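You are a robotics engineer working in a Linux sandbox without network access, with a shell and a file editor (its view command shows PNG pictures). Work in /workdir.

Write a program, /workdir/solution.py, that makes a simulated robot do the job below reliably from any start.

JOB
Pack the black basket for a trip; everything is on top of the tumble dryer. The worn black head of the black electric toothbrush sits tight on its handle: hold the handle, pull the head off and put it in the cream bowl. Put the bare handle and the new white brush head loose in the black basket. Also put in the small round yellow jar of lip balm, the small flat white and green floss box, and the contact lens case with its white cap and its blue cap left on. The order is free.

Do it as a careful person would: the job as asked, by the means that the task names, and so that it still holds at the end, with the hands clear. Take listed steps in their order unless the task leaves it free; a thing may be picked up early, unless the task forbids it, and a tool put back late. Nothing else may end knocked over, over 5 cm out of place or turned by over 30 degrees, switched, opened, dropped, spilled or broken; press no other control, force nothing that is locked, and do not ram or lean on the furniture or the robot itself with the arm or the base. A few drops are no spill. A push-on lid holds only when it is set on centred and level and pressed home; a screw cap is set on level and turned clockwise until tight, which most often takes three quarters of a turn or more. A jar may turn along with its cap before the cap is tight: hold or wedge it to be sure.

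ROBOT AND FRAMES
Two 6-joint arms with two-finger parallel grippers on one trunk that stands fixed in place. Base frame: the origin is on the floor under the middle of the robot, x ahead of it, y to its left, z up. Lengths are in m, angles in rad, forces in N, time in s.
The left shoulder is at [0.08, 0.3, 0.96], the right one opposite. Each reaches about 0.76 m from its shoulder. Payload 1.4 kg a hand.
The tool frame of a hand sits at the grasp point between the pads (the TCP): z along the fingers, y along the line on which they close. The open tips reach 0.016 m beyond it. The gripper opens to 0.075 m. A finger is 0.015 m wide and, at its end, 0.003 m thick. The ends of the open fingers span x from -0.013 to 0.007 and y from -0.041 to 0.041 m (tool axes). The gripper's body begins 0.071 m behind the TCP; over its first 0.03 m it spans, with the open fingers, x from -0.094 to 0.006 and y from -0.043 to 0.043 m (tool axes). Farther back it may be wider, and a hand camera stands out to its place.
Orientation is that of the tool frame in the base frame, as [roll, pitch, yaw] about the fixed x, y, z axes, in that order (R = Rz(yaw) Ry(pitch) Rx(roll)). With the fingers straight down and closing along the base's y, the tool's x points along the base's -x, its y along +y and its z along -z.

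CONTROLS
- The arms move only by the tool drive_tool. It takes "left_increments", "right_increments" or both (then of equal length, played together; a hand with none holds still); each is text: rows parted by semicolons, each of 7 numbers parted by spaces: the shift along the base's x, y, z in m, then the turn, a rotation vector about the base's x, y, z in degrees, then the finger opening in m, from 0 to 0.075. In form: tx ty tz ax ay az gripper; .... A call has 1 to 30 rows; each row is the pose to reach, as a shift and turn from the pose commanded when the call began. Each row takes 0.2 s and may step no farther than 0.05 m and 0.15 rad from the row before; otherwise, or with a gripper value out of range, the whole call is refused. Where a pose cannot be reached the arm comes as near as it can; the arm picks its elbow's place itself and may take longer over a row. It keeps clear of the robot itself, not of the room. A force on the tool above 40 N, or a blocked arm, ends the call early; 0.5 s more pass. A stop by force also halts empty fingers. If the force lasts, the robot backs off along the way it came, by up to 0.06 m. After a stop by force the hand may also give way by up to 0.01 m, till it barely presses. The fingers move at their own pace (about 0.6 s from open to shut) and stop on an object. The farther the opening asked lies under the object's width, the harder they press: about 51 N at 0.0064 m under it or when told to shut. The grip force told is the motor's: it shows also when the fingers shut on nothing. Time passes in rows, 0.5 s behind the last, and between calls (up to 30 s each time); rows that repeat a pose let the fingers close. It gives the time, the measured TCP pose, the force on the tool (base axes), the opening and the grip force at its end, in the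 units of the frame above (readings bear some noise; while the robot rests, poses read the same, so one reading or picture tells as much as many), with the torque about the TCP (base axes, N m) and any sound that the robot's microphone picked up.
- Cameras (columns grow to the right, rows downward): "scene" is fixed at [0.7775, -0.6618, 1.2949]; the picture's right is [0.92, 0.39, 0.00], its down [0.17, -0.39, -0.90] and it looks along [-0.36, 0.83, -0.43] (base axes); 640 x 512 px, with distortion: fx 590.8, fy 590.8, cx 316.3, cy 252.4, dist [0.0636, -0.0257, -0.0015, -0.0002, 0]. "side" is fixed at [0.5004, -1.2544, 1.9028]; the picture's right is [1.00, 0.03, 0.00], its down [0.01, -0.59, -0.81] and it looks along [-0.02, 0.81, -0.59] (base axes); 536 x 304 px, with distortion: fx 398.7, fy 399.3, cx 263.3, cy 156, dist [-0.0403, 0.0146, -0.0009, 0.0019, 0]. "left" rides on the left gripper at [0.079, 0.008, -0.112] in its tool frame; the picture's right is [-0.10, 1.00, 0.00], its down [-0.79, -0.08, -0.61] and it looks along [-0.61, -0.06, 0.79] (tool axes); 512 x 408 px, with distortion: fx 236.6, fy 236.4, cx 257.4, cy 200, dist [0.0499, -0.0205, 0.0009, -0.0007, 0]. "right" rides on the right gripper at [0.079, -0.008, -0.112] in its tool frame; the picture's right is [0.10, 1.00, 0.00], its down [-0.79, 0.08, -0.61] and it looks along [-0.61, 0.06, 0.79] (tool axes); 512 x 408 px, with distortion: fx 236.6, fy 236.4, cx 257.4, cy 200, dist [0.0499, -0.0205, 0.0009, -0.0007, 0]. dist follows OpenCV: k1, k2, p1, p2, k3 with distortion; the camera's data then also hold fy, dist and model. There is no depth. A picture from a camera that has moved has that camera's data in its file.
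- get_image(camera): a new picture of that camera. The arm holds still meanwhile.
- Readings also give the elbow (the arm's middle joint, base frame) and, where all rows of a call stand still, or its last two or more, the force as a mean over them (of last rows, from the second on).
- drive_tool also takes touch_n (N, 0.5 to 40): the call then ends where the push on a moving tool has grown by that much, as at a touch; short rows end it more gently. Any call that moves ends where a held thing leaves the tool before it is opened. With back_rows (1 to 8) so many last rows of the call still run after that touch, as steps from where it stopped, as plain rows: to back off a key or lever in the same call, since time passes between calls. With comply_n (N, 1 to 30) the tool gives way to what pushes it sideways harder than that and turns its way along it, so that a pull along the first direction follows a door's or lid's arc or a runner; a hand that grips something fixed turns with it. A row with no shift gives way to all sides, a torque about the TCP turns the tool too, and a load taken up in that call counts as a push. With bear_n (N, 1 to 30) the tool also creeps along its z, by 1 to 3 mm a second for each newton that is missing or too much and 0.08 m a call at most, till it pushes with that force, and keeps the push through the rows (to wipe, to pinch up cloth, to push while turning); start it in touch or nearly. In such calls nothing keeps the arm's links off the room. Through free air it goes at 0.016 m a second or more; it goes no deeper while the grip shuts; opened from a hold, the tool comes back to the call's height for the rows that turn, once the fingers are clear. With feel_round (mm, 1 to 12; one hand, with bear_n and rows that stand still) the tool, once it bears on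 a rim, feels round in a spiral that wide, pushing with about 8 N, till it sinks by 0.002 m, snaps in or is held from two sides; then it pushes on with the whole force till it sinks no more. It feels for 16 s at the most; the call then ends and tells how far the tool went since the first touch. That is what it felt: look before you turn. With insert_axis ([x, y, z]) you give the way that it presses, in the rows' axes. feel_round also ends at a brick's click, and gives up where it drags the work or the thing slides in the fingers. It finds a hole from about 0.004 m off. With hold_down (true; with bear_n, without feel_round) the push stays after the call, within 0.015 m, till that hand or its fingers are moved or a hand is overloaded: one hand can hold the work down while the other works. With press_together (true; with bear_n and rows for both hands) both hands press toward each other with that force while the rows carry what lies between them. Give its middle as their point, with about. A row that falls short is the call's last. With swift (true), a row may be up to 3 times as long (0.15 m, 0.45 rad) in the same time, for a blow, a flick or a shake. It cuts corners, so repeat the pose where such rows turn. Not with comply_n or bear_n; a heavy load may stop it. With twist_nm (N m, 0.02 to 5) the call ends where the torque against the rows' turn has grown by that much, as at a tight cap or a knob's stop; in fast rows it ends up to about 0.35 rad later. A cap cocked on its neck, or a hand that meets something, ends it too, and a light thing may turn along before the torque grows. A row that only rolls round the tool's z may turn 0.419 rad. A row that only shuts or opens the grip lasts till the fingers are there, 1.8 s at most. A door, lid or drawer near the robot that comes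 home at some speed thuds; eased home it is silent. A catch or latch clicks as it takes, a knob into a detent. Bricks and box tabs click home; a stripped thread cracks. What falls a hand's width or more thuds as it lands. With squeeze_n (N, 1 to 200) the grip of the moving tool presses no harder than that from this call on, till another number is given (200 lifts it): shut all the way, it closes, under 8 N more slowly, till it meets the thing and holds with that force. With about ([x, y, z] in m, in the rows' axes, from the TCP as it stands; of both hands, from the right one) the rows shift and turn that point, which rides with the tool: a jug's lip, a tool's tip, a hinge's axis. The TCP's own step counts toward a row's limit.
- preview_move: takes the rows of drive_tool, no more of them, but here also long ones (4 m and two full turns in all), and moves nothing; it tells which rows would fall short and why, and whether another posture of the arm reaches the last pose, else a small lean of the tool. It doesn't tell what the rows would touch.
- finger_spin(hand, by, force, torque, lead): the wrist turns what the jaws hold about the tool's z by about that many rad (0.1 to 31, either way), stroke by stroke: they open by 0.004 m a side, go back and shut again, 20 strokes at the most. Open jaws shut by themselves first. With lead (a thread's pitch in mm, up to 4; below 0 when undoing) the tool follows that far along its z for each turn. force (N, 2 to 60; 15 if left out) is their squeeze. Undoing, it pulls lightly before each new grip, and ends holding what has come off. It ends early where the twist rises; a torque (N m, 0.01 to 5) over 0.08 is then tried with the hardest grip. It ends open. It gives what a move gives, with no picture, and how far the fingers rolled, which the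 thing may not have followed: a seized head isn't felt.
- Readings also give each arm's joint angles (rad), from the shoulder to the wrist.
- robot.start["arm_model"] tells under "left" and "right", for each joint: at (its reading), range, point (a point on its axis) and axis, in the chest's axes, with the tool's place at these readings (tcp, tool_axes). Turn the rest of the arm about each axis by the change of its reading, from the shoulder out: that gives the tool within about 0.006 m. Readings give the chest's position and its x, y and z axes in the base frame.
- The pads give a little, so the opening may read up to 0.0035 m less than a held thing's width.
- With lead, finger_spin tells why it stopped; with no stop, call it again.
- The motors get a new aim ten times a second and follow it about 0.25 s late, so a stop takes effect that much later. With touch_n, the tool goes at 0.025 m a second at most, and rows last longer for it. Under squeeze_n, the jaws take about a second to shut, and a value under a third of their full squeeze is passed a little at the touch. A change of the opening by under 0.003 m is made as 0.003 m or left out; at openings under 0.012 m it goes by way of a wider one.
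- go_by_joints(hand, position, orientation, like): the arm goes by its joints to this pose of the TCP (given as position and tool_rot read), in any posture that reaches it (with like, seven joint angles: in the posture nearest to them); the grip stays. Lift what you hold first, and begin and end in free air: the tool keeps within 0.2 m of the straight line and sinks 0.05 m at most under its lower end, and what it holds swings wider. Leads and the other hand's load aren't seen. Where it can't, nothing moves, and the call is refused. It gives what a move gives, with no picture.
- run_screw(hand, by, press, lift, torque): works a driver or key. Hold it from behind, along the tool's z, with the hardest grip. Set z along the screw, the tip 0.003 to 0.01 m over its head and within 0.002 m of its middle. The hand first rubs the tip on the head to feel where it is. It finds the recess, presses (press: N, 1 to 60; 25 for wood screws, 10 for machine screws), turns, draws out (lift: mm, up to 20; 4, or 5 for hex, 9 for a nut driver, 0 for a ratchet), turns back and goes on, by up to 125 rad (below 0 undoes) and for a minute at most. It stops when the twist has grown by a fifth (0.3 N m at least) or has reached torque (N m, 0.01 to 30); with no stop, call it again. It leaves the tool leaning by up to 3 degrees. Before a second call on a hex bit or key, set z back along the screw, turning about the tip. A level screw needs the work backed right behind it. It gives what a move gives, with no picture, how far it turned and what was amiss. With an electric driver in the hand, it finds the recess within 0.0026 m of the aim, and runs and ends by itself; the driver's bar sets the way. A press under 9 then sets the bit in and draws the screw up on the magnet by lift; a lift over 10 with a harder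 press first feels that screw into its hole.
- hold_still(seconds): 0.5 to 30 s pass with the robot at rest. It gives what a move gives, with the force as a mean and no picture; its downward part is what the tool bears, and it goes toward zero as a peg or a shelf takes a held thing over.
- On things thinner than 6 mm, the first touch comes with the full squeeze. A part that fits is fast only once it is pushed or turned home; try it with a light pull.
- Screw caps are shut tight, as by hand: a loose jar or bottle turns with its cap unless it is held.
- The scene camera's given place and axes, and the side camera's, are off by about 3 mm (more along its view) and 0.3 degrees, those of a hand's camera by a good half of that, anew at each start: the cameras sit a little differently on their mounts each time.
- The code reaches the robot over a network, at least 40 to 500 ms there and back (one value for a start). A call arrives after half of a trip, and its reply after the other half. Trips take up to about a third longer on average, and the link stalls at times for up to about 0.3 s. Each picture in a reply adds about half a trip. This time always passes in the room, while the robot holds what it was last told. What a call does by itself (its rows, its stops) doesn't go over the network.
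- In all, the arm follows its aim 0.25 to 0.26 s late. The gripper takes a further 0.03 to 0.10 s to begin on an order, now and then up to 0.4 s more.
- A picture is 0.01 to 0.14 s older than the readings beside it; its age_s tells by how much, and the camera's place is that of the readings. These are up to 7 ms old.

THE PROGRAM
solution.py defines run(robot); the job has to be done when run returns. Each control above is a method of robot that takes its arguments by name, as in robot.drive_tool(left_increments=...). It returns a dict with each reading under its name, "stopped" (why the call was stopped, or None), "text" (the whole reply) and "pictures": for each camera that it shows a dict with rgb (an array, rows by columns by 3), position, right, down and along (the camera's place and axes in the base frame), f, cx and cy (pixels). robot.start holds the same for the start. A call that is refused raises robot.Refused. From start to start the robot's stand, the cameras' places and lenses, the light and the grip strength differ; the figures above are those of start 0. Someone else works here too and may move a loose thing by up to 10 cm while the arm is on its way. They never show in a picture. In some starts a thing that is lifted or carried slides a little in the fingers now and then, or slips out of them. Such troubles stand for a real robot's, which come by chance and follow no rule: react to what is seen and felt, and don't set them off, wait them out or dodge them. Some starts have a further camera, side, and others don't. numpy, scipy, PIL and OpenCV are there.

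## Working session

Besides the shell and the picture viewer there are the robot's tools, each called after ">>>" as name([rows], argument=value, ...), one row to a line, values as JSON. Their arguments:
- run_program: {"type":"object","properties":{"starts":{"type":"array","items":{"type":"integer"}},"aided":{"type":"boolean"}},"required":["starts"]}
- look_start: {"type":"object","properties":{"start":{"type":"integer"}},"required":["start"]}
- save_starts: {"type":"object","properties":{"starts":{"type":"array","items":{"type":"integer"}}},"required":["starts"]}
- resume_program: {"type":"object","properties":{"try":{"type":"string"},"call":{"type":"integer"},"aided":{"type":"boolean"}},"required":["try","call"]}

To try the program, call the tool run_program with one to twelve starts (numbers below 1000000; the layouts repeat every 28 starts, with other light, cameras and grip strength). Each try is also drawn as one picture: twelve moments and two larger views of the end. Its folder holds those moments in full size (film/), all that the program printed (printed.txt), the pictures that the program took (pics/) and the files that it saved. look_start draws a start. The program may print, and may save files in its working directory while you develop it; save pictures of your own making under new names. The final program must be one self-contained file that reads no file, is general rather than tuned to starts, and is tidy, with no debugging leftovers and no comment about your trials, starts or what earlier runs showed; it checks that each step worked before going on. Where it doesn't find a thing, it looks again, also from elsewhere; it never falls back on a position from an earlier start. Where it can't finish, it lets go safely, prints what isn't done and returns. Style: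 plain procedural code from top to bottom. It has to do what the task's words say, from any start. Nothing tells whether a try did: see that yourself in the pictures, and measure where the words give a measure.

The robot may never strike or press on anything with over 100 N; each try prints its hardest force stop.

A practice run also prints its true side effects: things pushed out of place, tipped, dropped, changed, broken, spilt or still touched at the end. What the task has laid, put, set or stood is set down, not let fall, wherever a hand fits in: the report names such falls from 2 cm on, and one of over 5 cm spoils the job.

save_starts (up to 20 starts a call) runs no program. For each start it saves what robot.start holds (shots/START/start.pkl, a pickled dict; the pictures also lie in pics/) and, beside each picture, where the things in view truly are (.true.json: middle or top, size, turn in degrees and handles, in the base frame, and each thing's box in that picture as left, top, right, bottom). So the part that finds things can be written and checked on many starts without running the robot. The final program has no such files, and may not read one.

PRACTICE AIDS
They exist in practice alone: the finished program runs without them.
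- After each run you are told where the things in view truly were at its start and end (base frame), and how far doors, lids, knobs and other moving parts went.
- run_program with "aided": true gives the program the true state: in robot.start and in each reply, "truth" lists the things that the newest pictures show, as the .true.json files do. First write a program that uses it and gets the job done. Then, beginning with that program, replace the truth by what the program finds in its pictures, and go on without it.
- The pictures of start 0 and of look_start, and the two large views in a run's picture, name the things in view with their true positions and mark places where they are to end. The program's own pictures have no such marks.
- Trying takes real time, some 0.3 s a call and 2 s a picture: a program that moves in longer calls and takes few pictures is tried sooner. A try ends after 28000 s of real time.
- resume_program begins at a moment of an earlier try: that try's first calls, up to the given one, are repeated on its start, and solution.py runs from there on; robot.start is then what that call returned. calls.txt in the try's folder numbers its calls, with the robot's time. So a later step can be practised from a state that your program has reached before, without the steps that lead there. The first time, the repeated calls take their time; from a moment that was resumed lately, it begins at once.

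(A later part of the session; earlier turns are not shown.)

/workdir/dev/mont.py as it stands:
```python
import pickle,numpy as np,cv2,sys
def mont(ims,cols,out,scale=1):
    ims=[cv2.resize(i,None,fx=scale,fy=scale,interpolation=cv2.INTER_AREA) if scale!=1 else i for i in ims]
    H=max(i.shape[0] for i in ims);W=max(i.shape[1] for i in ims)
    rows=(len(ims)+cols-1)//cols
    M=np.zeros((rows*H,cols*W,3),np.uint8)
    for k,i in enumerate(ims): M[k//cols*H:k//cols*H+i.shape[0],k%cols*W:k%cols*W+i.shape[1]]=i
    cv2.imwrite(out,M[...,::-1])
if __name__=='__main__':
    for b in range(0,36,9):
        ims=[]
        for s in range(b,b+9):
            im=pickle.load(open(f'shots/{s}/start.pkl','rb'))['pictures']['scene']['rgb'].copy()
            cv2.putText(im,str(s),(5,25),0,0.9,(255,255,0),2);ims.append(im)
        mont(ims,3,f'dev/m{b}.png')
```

View /workdir/dev/m0.png

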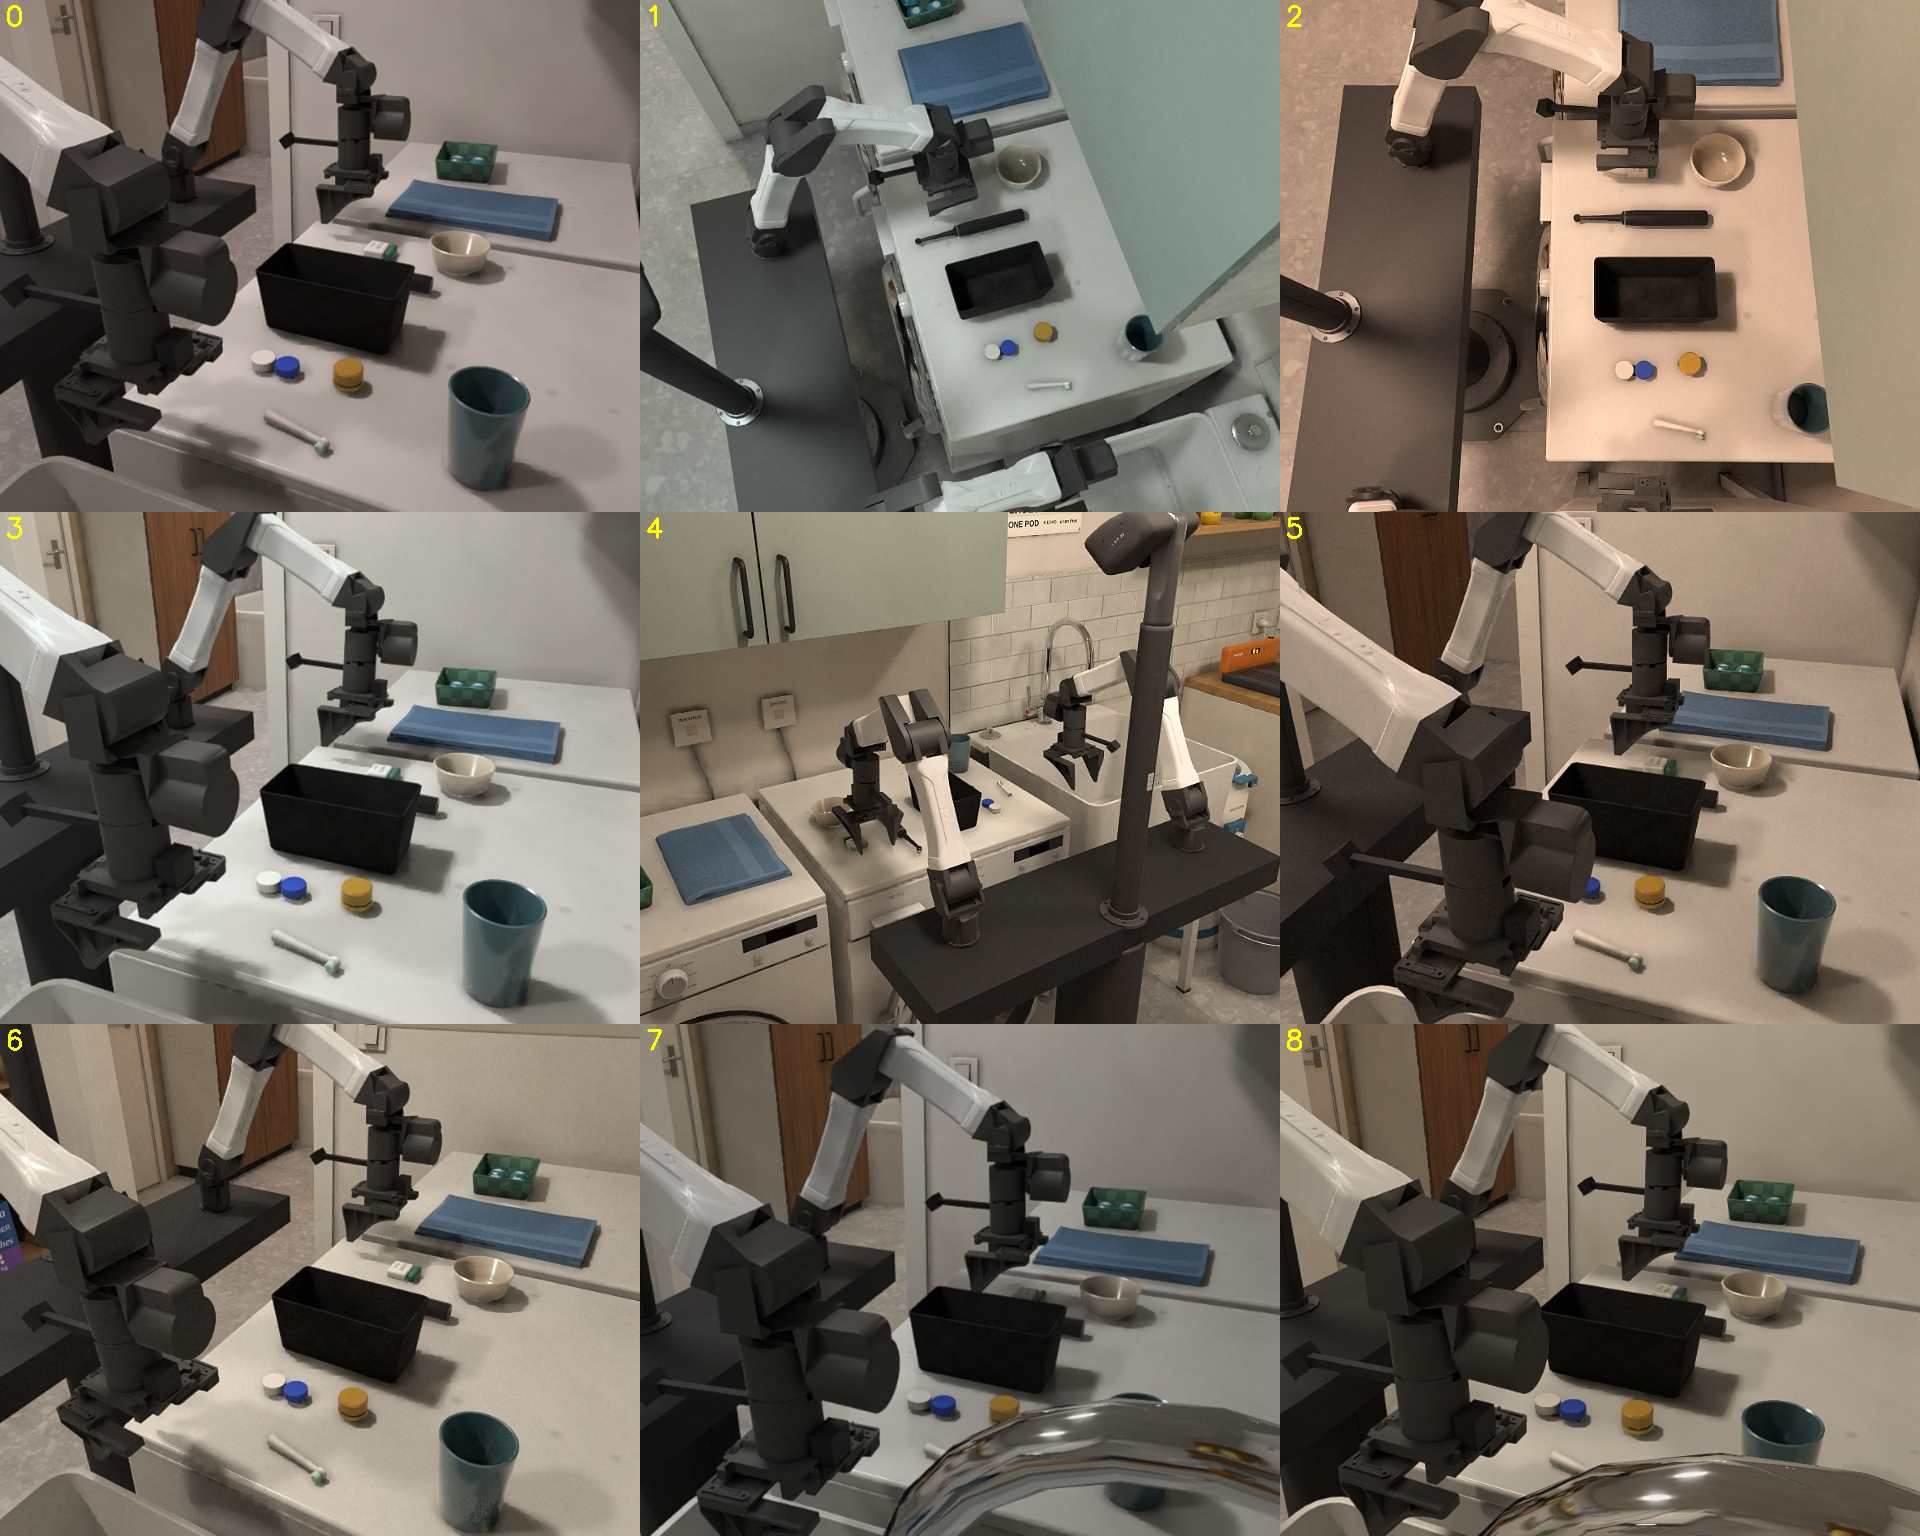

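```bash
cd /workdir; cat > dev/tab.py <<'E'
import json,pickle,numpy as np
names=['black brush basket','electric toothbrush','lip balm jar','sealed floss box','white lens case cap','new brush head','lather bowl']
for s in range(40):
    t={x['name']:x for x in json.load(open(f'shots/{s}/pics/000_scene.true.json'))['things']}
    st=pickle.load(open(f'shots/{s}/start.pkl','rb'))
    o=f"{s} {len(st['pictures'])} {np.round(st['pictures']['scene']['position'],2)} f{st['pictures']['scene']['f']:.0f} {st['pictures']['left']['f']:.0f} "
    b=np.array(t[names[0]].get('centre',t[names[0]].get('top')))
    o+=f"{b[:2]} {t[names[0]]['yaw']}|"
    for n in names[1:]:
        if n in t:
            x=t[n]; c=np.array(x['centre'])-b; o+=f"{c[0]*1000:.0f},{c[1]*1000:.0f},{x['yaw']:.0f} "
        else: o+='-- '
    print(o)
E
python3 dev/tab.py
```

```text
0 4 [ 0.78 -0.66  1.29] f591 237 [ 0.53 -0.02] 0.0|26,140,-90 60,-110,-90 -10,240,-90 -46,-120,0 39,-211,0 120,240,-90 
1 4 [ 0.28 -0.31  2.16] f684 237 [0.48 0.08] 0.0|26,140,-90 60,-110,-90 -10,240,-90 -46,-120,0 39,-211,0 120,240,-90 
2 4 [ 0.39 -0.16  1.83] f586 237 [0.48 0.03] 0.0|26,140,-90 60,-110,-90 -10,240,-90 -46,-120,0 39,-211,0 120,240,-90 
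3 4 [ 0.77 -0.68  1.27] f604 237 [ 0.53 -0.02] 0.0|26,140,-90 60,-110,-90 -10,240,-90 -46,-120,0 39,-211,0 120,240,-90 
4 4 [-0.8   0.85  1.65] f684 237 [0.48 0.08] 0.0|26,140,-90 60,-110,-90 -10,240,-90 -46,-120,0 39,-211,0 120,240,-90 
5 4 [ 0.68 -0.7   1.34] f656 237 [0.48 0.03] 0.0|26,140,-90 60,-110,-90 -10,240,-90 -46,-120,0 39,-211,0 120,240,-90 
6 4 [ 0.82 -0.63  1.34] f584 237 [ 0.53 -0.02] 0.0|26,140,-90 60,-110,-90 -10,240,-90 -46,-120,0 39,-211,0 120,240,-90 
7 4 [ 0.74 -0.69  1.32] f684 237 [0.48 0.08] 0.0|26,140,-90 60,-110,-90 -10,240,-90 -46,-120,0 39,-211,0 120,240,-90 
8 4 [ 0.75 -0.69  1.31] f684 237 [0.48 0.03] 0.0|26,140,-90 60,-110,-90 -10,240,-90 -46,-120,0 39,-211,0 120,240,-90 
9 4 [ 0.28 -0.13  1.78] f505 237 [ 0.53 -0.02] 0.0|26,140,-90 60,-110,-90 -10,240,-90 -46,-120,0 39,-211,0 120,240,-90 
10 4 [-0.27  0.48  1.2 ] f680 237 [0.48 0.08] 0.0|26,140,-90 60,-110,-90 -10,240,-90 -46,-120,0 39,-211,0 120,240,-90 
11 4 [ 0.7  -0.71  1.32] f668 237 [0.48 0.03] 0.0|26,140,-90 60,-110,-90 -10,240,-90 -46,-120,0 39,-211,0 120,240,-90 
12 4 [0.14 0.   1.74] f684 237 [ 0.53 -0.02] 0.0|26,140,-90 60,-110,-90 -10,240,-90 -46,-120,0 39,-211,0 120,240,-90 
13 4 [-0.5   0.65  1.47] f684 237 [0.48 0.08] 0.0|26,140,-90 60,-110,-90 -10,240,-90 -46,-120,0 39,-211,0 120,240,-90 
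14 4 [ 0.78 -0.67  1.33] f659 237 [0.48 0.03] 0.0|26,140,-90 60,-110,-90 -10,240,-90 -46,-120,0 39,-211,0 120,240,-90 
15 4 [ 0.68 -0.7   1.31] f597 237 [ 0.53 -0.02] 0.0|26,140,-90 60,-110,-90 -10,240,-90 -46,-120,0 39,-211,0 120,240,-90 
16 4 [ 0.46 -0.25  2.18] f684 237 [0.48 0.08] 0.0|26,140,-90 60,-110,-90 -10,240,-90 -46,-120,0 39,-211,0 120,240,-90 
17 4 [ 0.65 -0.73  1.31] f674 237 [0.48 0.03] 0.0|26,140,-90 60,-110,-90 -10,240,-90 -46,-120,0 39,-211,0 120,240,-90 
18 4 [ 0.74 -0.66  1.34] f580 237 [ 0.53 -0.02] 0.0|26,140,-90 60,-110,-90 -10,240,-90 -46,-120,0 39,-211,0 120,240,-90 
19 4 [ 0.01 -0.71  1.16] f684 237 [0.48 0.08] 0.0|26,140,-90 60,-110,-90 -10,240,-90 -46,-120,0 39,-211,0 120,240,-90 
20 4 [0.21 0.03 1.82] f684 237 [0.48 0.03] 0.0|26,140,-90 60,-110,-90 -10,240,-90 -46,-120,0 39,-211,0 120,240,-90 
21 4 [ 0.79 -0.71  1.14] f684 237 [ 0.53 -0.02] 0.0|26,140,-90 60,-110,-90 -10,240,-90 -46,-120,0 39,-211,0 120,240,-90 
22 4 [0.54 0.   2.21] f684 237 [0.48 0.08] 0.0|26,140,-90 60,-110,-90 -10,240,-90 -46,-120,0 39,-211,0 120,240,-90 
23 4 [ 0.09 -0.01  1.78] f684 237 [0.48 0.03] 0.0|26,140,-90 60,-110,-90 -10,240,-90 -46,-120,0 39,-211,0 120,240,-90 
24 4 [ 0.73 -0.69  1.3 ] f595 237 [ 0.53 -0.02] 0.0|26,140,-90 60,-110,-90 -10,240,-90 -46,-120,0 39,-211,0 120,240,-90 
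25 4 [ 0.71 -0.7   1.34] f684 237 [0.48 0.08] 0.0|26,140,-90 60,-110,-90 -10,240,-90 -46,-120,0 39,-211,0 120,240,-90 
26 4 [0.3  0.02 1.84] f638 237 [0.48 0.03] 0.0|26,140,-90 60,-110,-90 -10,240,-90 -46,-120,0 39,-211,0 120,240,-90 
27 4 [ 0.79 -0.72  1.15] f684 237 [0.48 0.08] 0.0|26,140,-90 60,-110,-90 -10,240,-90 -46,-120,0 39,-211,0 120,240,-90 
28 4 [ 0.74 -0.7   1.25] f612 237 [ 0.53 -0.02] 0.0|26,140,-90 60,-110,-90 -10,240,-90 -46,-120,0 39,-211,0 120,240,-90 
29 4 [ 0.45 -0.11  1.85] f628 237 [0.48 0.08] 0.0|26,140,-90 60,-110,-90 -10,240,-90 -46,-120,0 39,-211,0 120,240,-90 
30 4 [ 0.68 -0.73  1.29] f684 237 [0.48 0.03] 0.0|26,140,-90 60,-110,-90 -10,240,-90 -46,-120,0 39,-211,0 120,240,-90 
31 4 [ 0.79 -0.65  1.32] f586 237 [ 0.53 -0.02] 0.0|26,140,-90 60,-110,-90 -10,240,-90 -46,-120,0 39,-211,0 120,240,-90 
32 4 [-0.25  0.49  1.26] f671 237 [0.48 0.08] 0.0|26,140,-90 60,-110,-90 -10,240,-90 -46,-120,0 39,-211,0 120,240,-90 
33 4 [ 0.32 -0.02  1.84] f497 237 [0.48 0.03] 0.0|26,140,-90 60,-110,-90 -10,240,-90 -46,-120,0 39,-211,0 120,240,-90 
34 4 [ 0.8  -0.7   1.15] f671 237 [ 0.53 -0.02] 0.0|26,140,-90 60,-110,-90 -10,240,-90 -46,-120,0 39,-211,0 120,240,-90 
35 4 [0.47 0.08 1.86] f628 237 [0.48 0.08] 0.0|26,140,-90 60,-110,-90 -10,240,-90 -46,-120,0 39,-211,0 120,240,-90 
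36 4 [ 0.59 -0.74  1.33] f673 237 [0.48 0.03] 0.0|26,140,-90 60,-110,-90 -10,240,-90 -46,-120,0 39,-211,0 120,240,-90 
37 4 [ 0.68 -0.7   1.29] f599 237 [ 0.53 -0.02] 0.0|26,140,-90 60,-110,-90 -10,240,-90 -46,-120,0 39,-211,0 120,240,-90 
38 4 [ 0.53 -0.01  2.21] f684 237 [0.48 0.08] 0.0|26,140,-90 60,-110,-90 -10,240,-90 -46,-120,0 39,-211,0 120,240,-90 
39 4 [ 0.56 -0.74  1.34] f665 237 [0.48 0.03] 0.0|26,140,-90 60,-110,-90 -10,240,-90 -46,-120,0 39,-211,0 120,240,-90 
```

View /workdir/dev/m9.png

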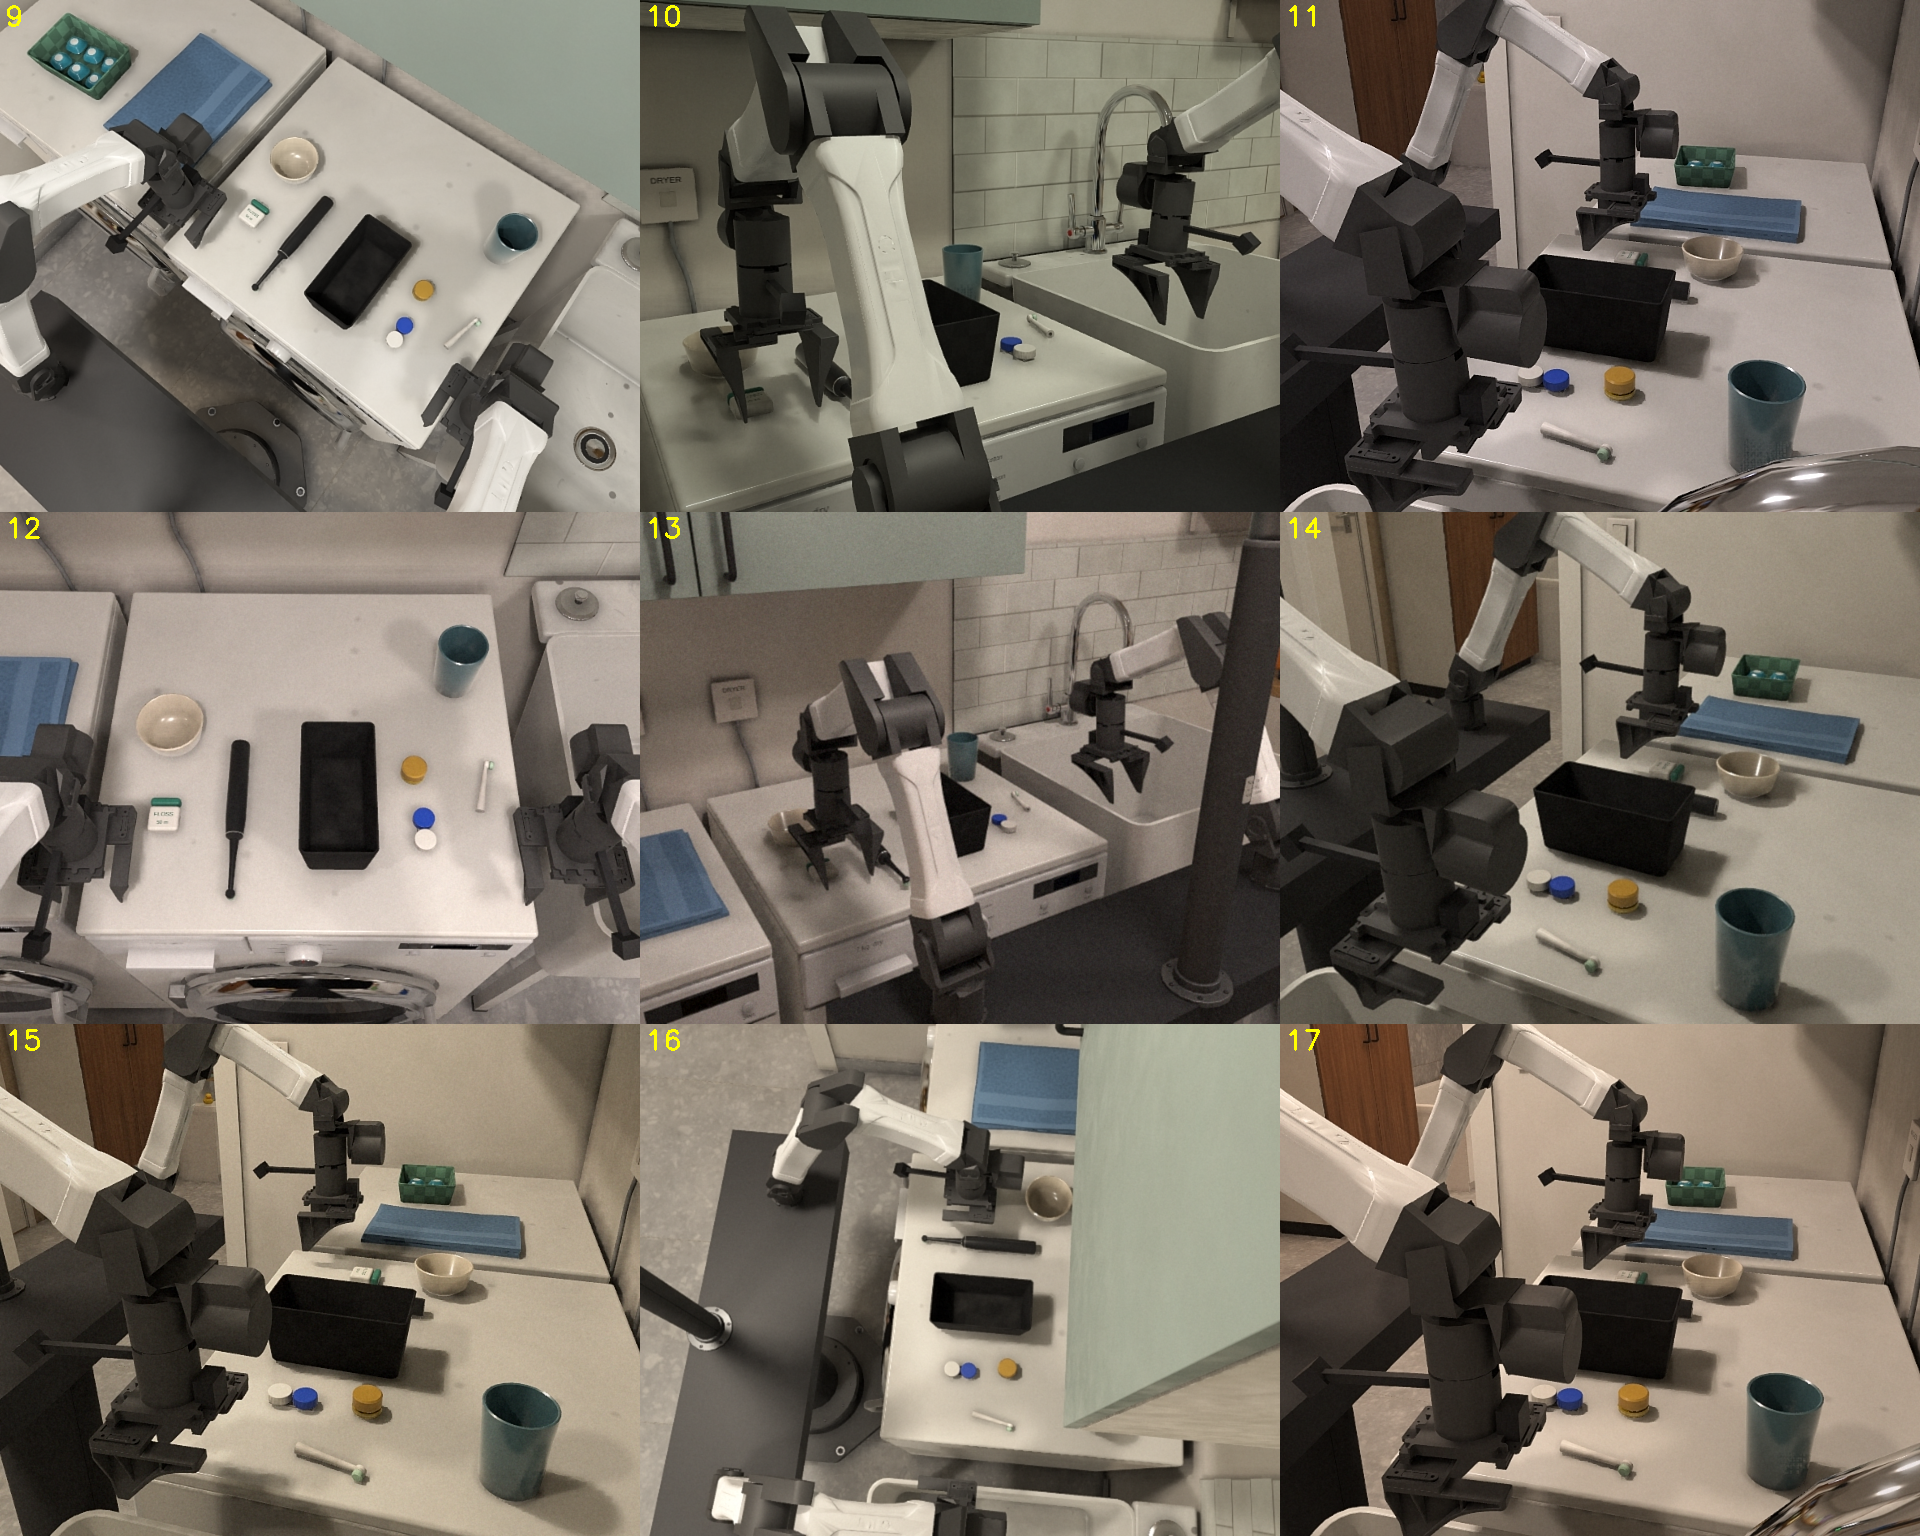

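```bash
cd /workdir; cat > dev/kin.py <<'E'
import numpy as np,pickle
from scipy.spatial.transform import Rotation as Rot
from scipy.optimize import least_squares
ST=pickle.load(open('/workdir/shots/0/start.pkl','rb'))
AM=ST['arm_model']; CH=np.array(ST['chest position'])
def rv(v): return Rot.from_rotvec(v).as_matrix()
def fk(h,q,am=AM,pts=False):
    m=am[h];R=np.eye(3);t=np.zeros(3);P=[];A=[]
    for i in range(7):
        a=np.array(m['axis'][i]);p=np.array(m['point'][i])
        P.append(R@p+t+CH);A.append(R@a)
        if not a.any():continue
        r=rv(a/np.linalg.norm(a)*(q[i]-m['at'][i]))
        t=R@(p-r@p)+t;R=R@r
    o=(R@np.array(m['tcp'])+t+CH,R@np.array(m['tool_axes']).T)
    return o+(np.array(P),np.array(A)) if pts else o
DOWN=np.diag([-1.,1,-1])
def ori(yaw,pitch,side=0):
    return rv([0,0,np.radians(yaw)])@rv([np.radians(side),0,0])@rv([0,-np.radians(pitch),0])@DOWN
def ik(h,p,R,q0=None):
    m=AM[h];idx=[0,1,3,4,5,6];q=np.array(m['at'] if q0 is None else q0,float);rg=np.array(m['range'])[idx]
    def f(x):
        q[idx]=x;pp,RR=fk(h,q);return np.r_[pp-p,0.2*Rot.from_matrix(RR@R.T).as_rotvec()]
    r=least_squares(f,np.clip(q[idx],rg[:,0]+1e-3,rg[:,1]-1e-3),bounds=(rg[:,0],rg[:,1]));q[idx]=r.x
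    return q.copy(),np.linalg.norm(r.fun)
if __name__=='__main__':
    for h,nm,ps in [('left','handle',[(0.556,.12),(.506,.22),(.506,.17)]),('left','basket',[(.53,-.02),(.48,.08),(.48,.03)]),('right','basket',[(.53,-.02),(.48,.08),(.48,.03)]),('right','jar',[(.59,-.13),(.54,-.03)]),('right','new',[(.569,-.231),(.519,-.131)]),('left','bowl',[(.65,.22),(.6,.32)])]:
        for p in ps:
            o=[]
            for z in (0.868,0.98):
              for pit in range(0,70,5):
                q,e=ik(h,np.array([*p,z]),ori(0,pit))
                if e<1e-4: o.append((z,pit,np.round(q,2).tolist()));break
            print(h,nm,p,o)
E
python3 dev/kin.py
python3 - <<'E'
import pickle,cv2,numpy as np
import sys; sys.path.insert(0,'/workdir/dev')
from mont import mont
L=lambda s,c:pickle.load(open(f'/workdir/shots/{s}/start.pkl','rb'))['pictures'][c]['rgb']
g=lambda im:(255*(im/255.)**0.6).astype(np.uint8)
def crop(im,x0,y0,x1,y1,k): return cv2.resize(g(im[y0:y1,x0:x1]),None,fx=k,fy=k,interpolation=cv2.INTER_CUBIC)
mont([crop(L(10,'scene'),440,100,640,340,2.6),crop(L(10,'scene'),30,190,230,430,2.6),crop(L(19,'scene'),0,0,640,512,1),crop(L(21,'scene'),0,0,640,512,1),crop(L(3,'scene'),230,20,430,260,2.6),crop(L(12,'scene'),120,160,340,400,2.6)],3,'/workdir/dev/v.png')
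E
```

```text
left handle (0.556, 0.12) [(0.868, 15, [0.35, 1.15, 0.0, 0.49, 1.26, 1.66, 0.34]), (0.98, 30, [0.38, 0.79, 0.0, 0.77, 1.1, 1.76, 0.33])]
left handle (0.506, 0.22) [(0.868, 0, [0.16, 1.02, 0.0, 0.76, 1.37, 1.57, 0.16]), (0.98, 10, [0.17, 0.86, 0.0, 0.58, 1.53, 1.6, 0.17])]
left handle (0.506, 0.17) [(0.868, 0, [0.26, 1.11, 0.0, 0.57, 1.46, 1.57, 0.26]), (0.98, 15, [0.28, 0.78, 0.0, 0.73, 1.38, 1.64, 0.27])]
left basket (0.53, -0.02) [(0.868, 30, [0.65, 1.05, 0.0, 0.72, 0.94, 1.88, 0.58]), (0.98, 40, [0.68, 0.91, 0.0, 0.59, 1.06, 1.99, 0.55])]
left basket (0.48, 0.08) [(0.868, 5, [0.46, 1.0, 0.0, 0.77, 1.29, 1.61, 0.45]), (0.98, 15, [0.48, 0.88, 0.0, 0.55, 1.49, 1.69, 0.47])]
left basket (0.48, 0.03) [(0.868, 10, [0.56, 1.05, 0.0, 0.67, 1.27, 1.66, 0.55]), (0.98, 25, [0.61, 0.78, 0.0, 0.75, 1.25, 1.81, 0.56])]
right basket (0.53, -0.02) [(0.868, 20, [0.55, 1.19, 0.0, 0.41, 1.24, 1.75, 0.52]), (0.98, 35, [0.6, 0.85, 0.0, 0.68, 1.09, 1.9, 0.51])]
right basket (0.48, 0.08) [(0.868, 30, [0.79, 1.1, 0.0, 0.63, 1.03, 1.93, 0.72]), (0.98, 45, [0.85, 0.86, 0.0, 0.73, 0.98, 2.13, 0.68])]
right basket (0.48, 0.03) [(0.868, 20, [0.68, 1.06, 0.0, 0.66, 1.14, 1.79, 0.65]), (0.98, 35, [0.74, 0.81, 0.0, 0.74, 1.12, 1.97, 0.64])]
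right jar (0.59, -0.13) [(0.868, 25, [0.33, 1.03, 0.0, 0.75, 0.95, 1.71, 0.3]), (0.98, 35, [0.35, 0.84, 0.0, 0.7, 1.02, 1.77, 0.29])]
right jar (0.54, -0.03) [(0.868, 25, [0.54, 1.02, 0.0, 0.76, 0.98, 1.79, 0.5]), (0.98, 35, [0.57, 0.87, 0.0, 0.64, 1.1, 1.89, 0.48])]
right new (0.569, -0.231) [(0.868, 15, [0.13, 1.0, 0.0, 0.78, 1.11, 1.61, 0.13]), (0.98, 25, [0.14, 0.81, 0.0, 0.69, 1.2, 1.63, 0.13])]
right new (0.519, -0.131) [(0.868, 5, [0.33, 1.17, 0.0, 0.44, 1.44, 1.6, 0.33]), (0.98, 20, [0.36, 0.81, 0.0, 0.68, 1.32, 1.69, 0.34])]
left bowl (0.65, 0.22) [(0.868, 30, [0.15, 1.19, 0.0, 0.46, 0.97, 1.64, 0.13]), (0.98, 40, [0.15, 0.97, 0.0, 0.51, 0.97, 1.67, 0.12])]
left bowl (0.6, 0.32) [(0.868, 20, [-0.04, 1.04, 0.0, 0.71, 1.04, 1.56, -0.04]), (0.98, 30, [-0.04, 0.85, 0.0, 0.66, 1.11, 1.55, -0.04])]
```

View /workdir/dev/v.png

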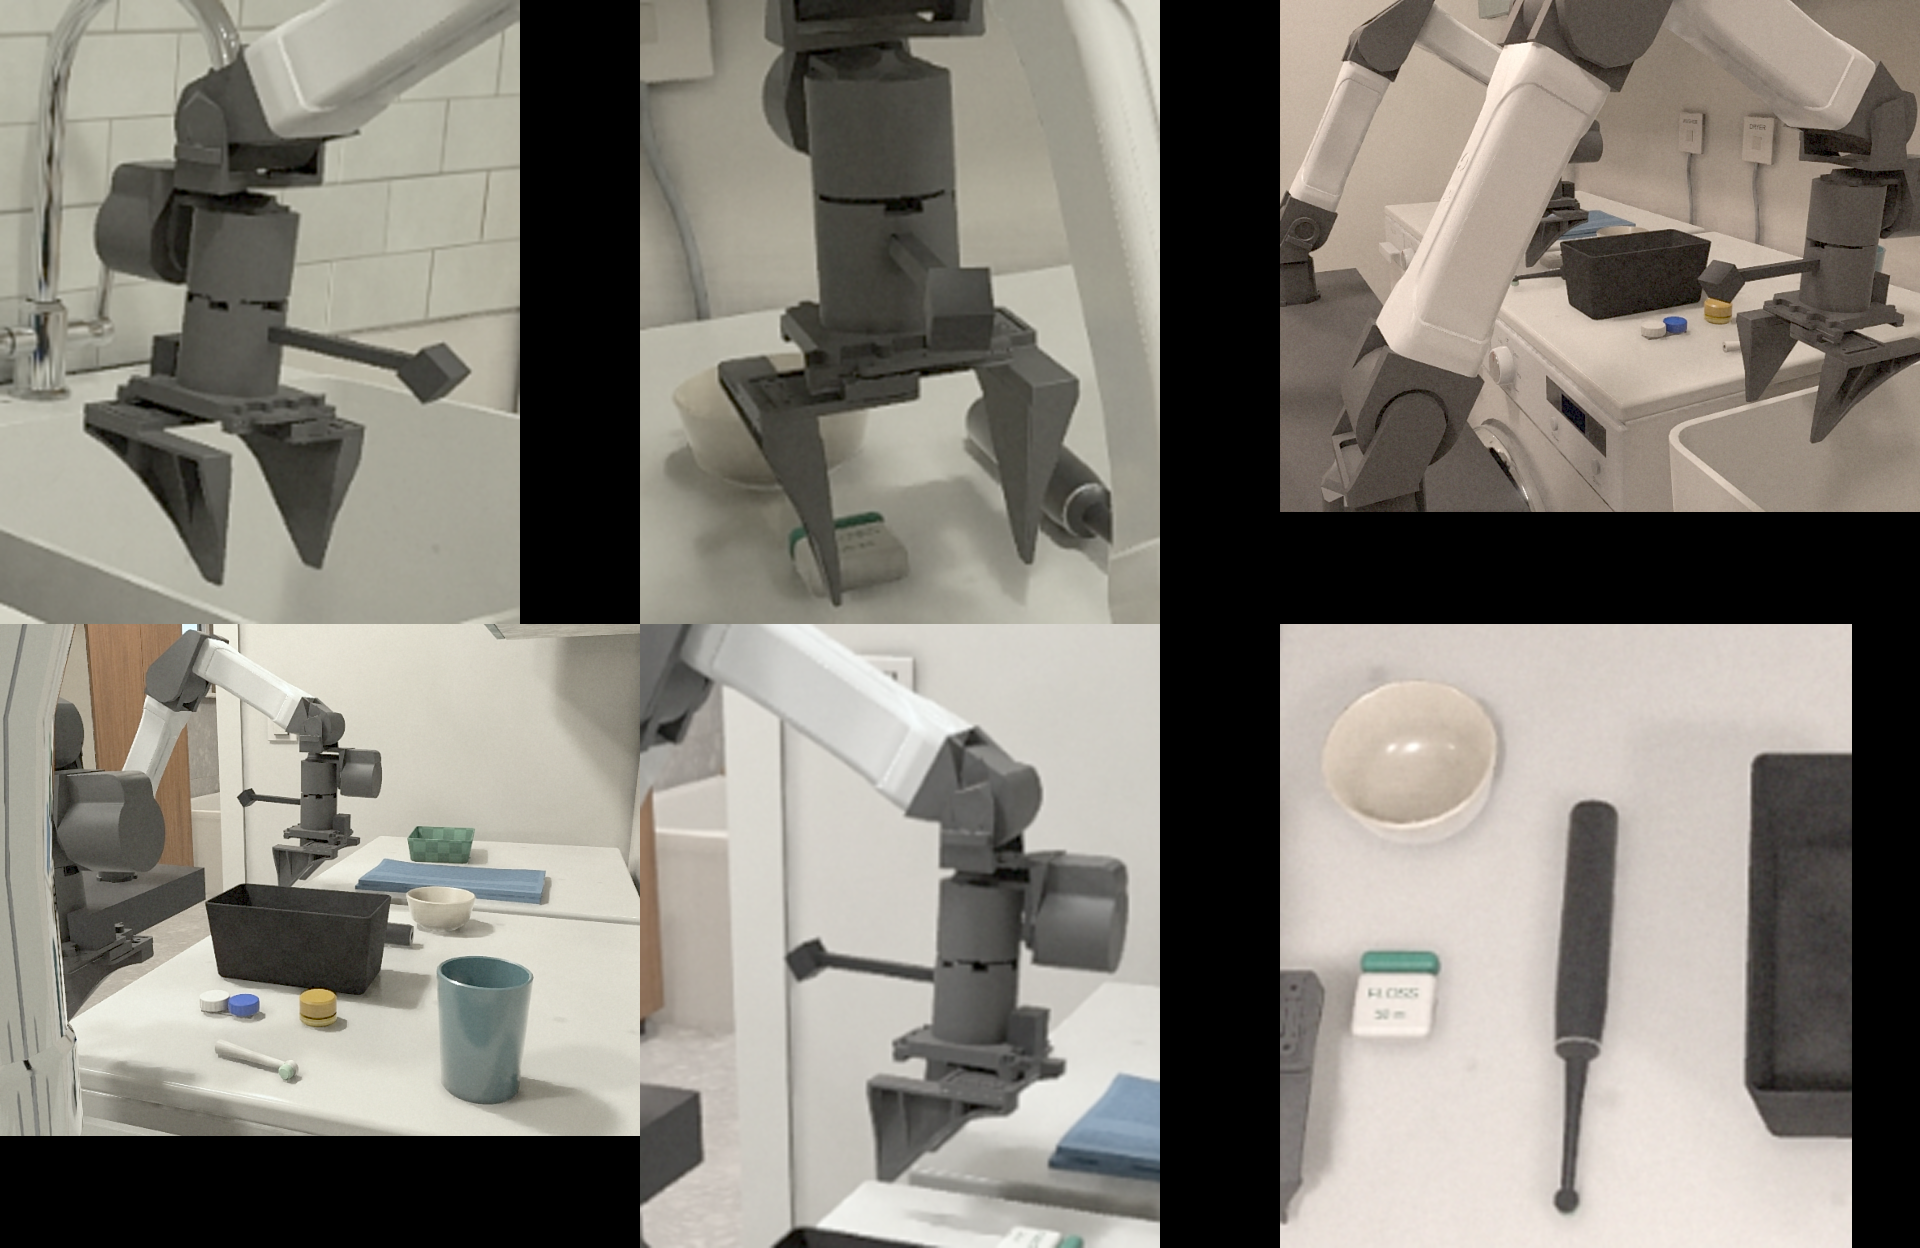

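```bash
cd /workdir; cat > solution.py <<'E'
import numpy as np, pickle, time
from scipy.spatial.transform import Rotation as Rot
def rv(v): return Rot.from_rotvec(v).as_matrix()
DOWN=np.diag([-1.,1,-1])
def ori(yaw,pitch,side=0):
    return rv([0,0,np.radians(yaw)])@rv([np.radians(side),0,0])@rv([0,-np.radians(pitch),0])@DOWN
def run(robot):
    S=[robot.start]; log=[]
    cmd={h:(np.array(S[0][h+'_position']),Rot.from_euler('xyz',S[0][h+'_tool_rot']).as_matrix()) for h in('left','right')}
    def move(T,gap=0.075):
        n=1
        for h,(p,R) in T.items():
            d=np.array(p)-cmd[h][0]; w=Rot.from_matrix(R@cmd[h][1].T).as_rotvec()
            n=max(n,int(np.ceil(max(np.linalg.norm(d)/0.035,np.linalg.norm(w)/0.12))))
        kw={}
        for h,(p,R) in T.items():
            d=np.array(p)-cmd[h][0]; w=np.degrees(Rot.from_matrix(R@cmd[h][1].T).as_rotvec())
            kw[h+'_increments']=';'.join(' '.join('%.5f'%v for v in [*(d*k/n),*(w*k/n),gap]) for k in range(1,n+1))
            cmd[h]=(np.array(p),R)
        r=robot.drive_tool(**kw); S[0]=r
        if len(log)<1: print(r['text']); print(r.keys(), r['pictures'].keys())
        for h in T:
            R=Rot.from_euler('xyz',r[h+'_tool_rot']).as_matrix()
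            print(h,np.round(cmd[h][0],3),np.round((r[h+'_position']-cmd[h][0])*1000,1),np.round(np.degrees(Rot.from_matrix(R@cmd[h][1].T).as_rotvec()),1),r[h+'_contact_force'],r['stopped'],r['time'])
        return r
    def snap(c):
        r=robot.get_image(camera=c); log.append((c,r))
        if len(log)<2: print(r['text'],r.keys())
    t={x['name']:x for x in robot.start['truth']} if isinstance(robot.start['truth'],list) else robot.start['truth']
    print(type(robot.start['truth']),str(robot.start['truth'])[:600])
    move({'left':([.40,.3,.98],ori(0,5)),'right':([.40,-.3,.98],ori(0,5))})
    snap('left');snap('right')
    for l,r in [(([.45,.25,1.05],ori(-10,30)),([.45,-.2,1.05],ori(10,30))),
                (([.45,.2,1.08],ori(-20,40)),([.45,-.15,1.08],ori(20,40))),
                (([.55,.2,1.05],ori(0,40)),([.55,-.15,1.05],ori(0,40))),
                (([.55,.2,1.0],ori(0,30)),([.55,-.15,1.0],ori(0,30))),
                (([.50,.2,1.0],ori(-45,25)),([.5,-.15,1.0],ori(45,25))),
                (([.50,.2,0.96],ori(0,20)),([.53,-.15,.96],ori(0,20))),
                (([.53,.2,0.92],ori(0,20)),([.55,-.15,.92],ori(0,20))),
                (([.45,.2,1.0],ori(30,15)),([.45,-.15,1.0],ori(-30,15))),
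                (([.35,.2,1.05],ori(-20,15)),([.35,-.15,1.05],ori(20,15))),
                ]:
        move({'left':l,'right':r}); snap('left');snap('right')
    snap('scene')
    pickle.dump((robot.start,log),open('log.pkl','wb'))
E
```

```text
(no output)
```

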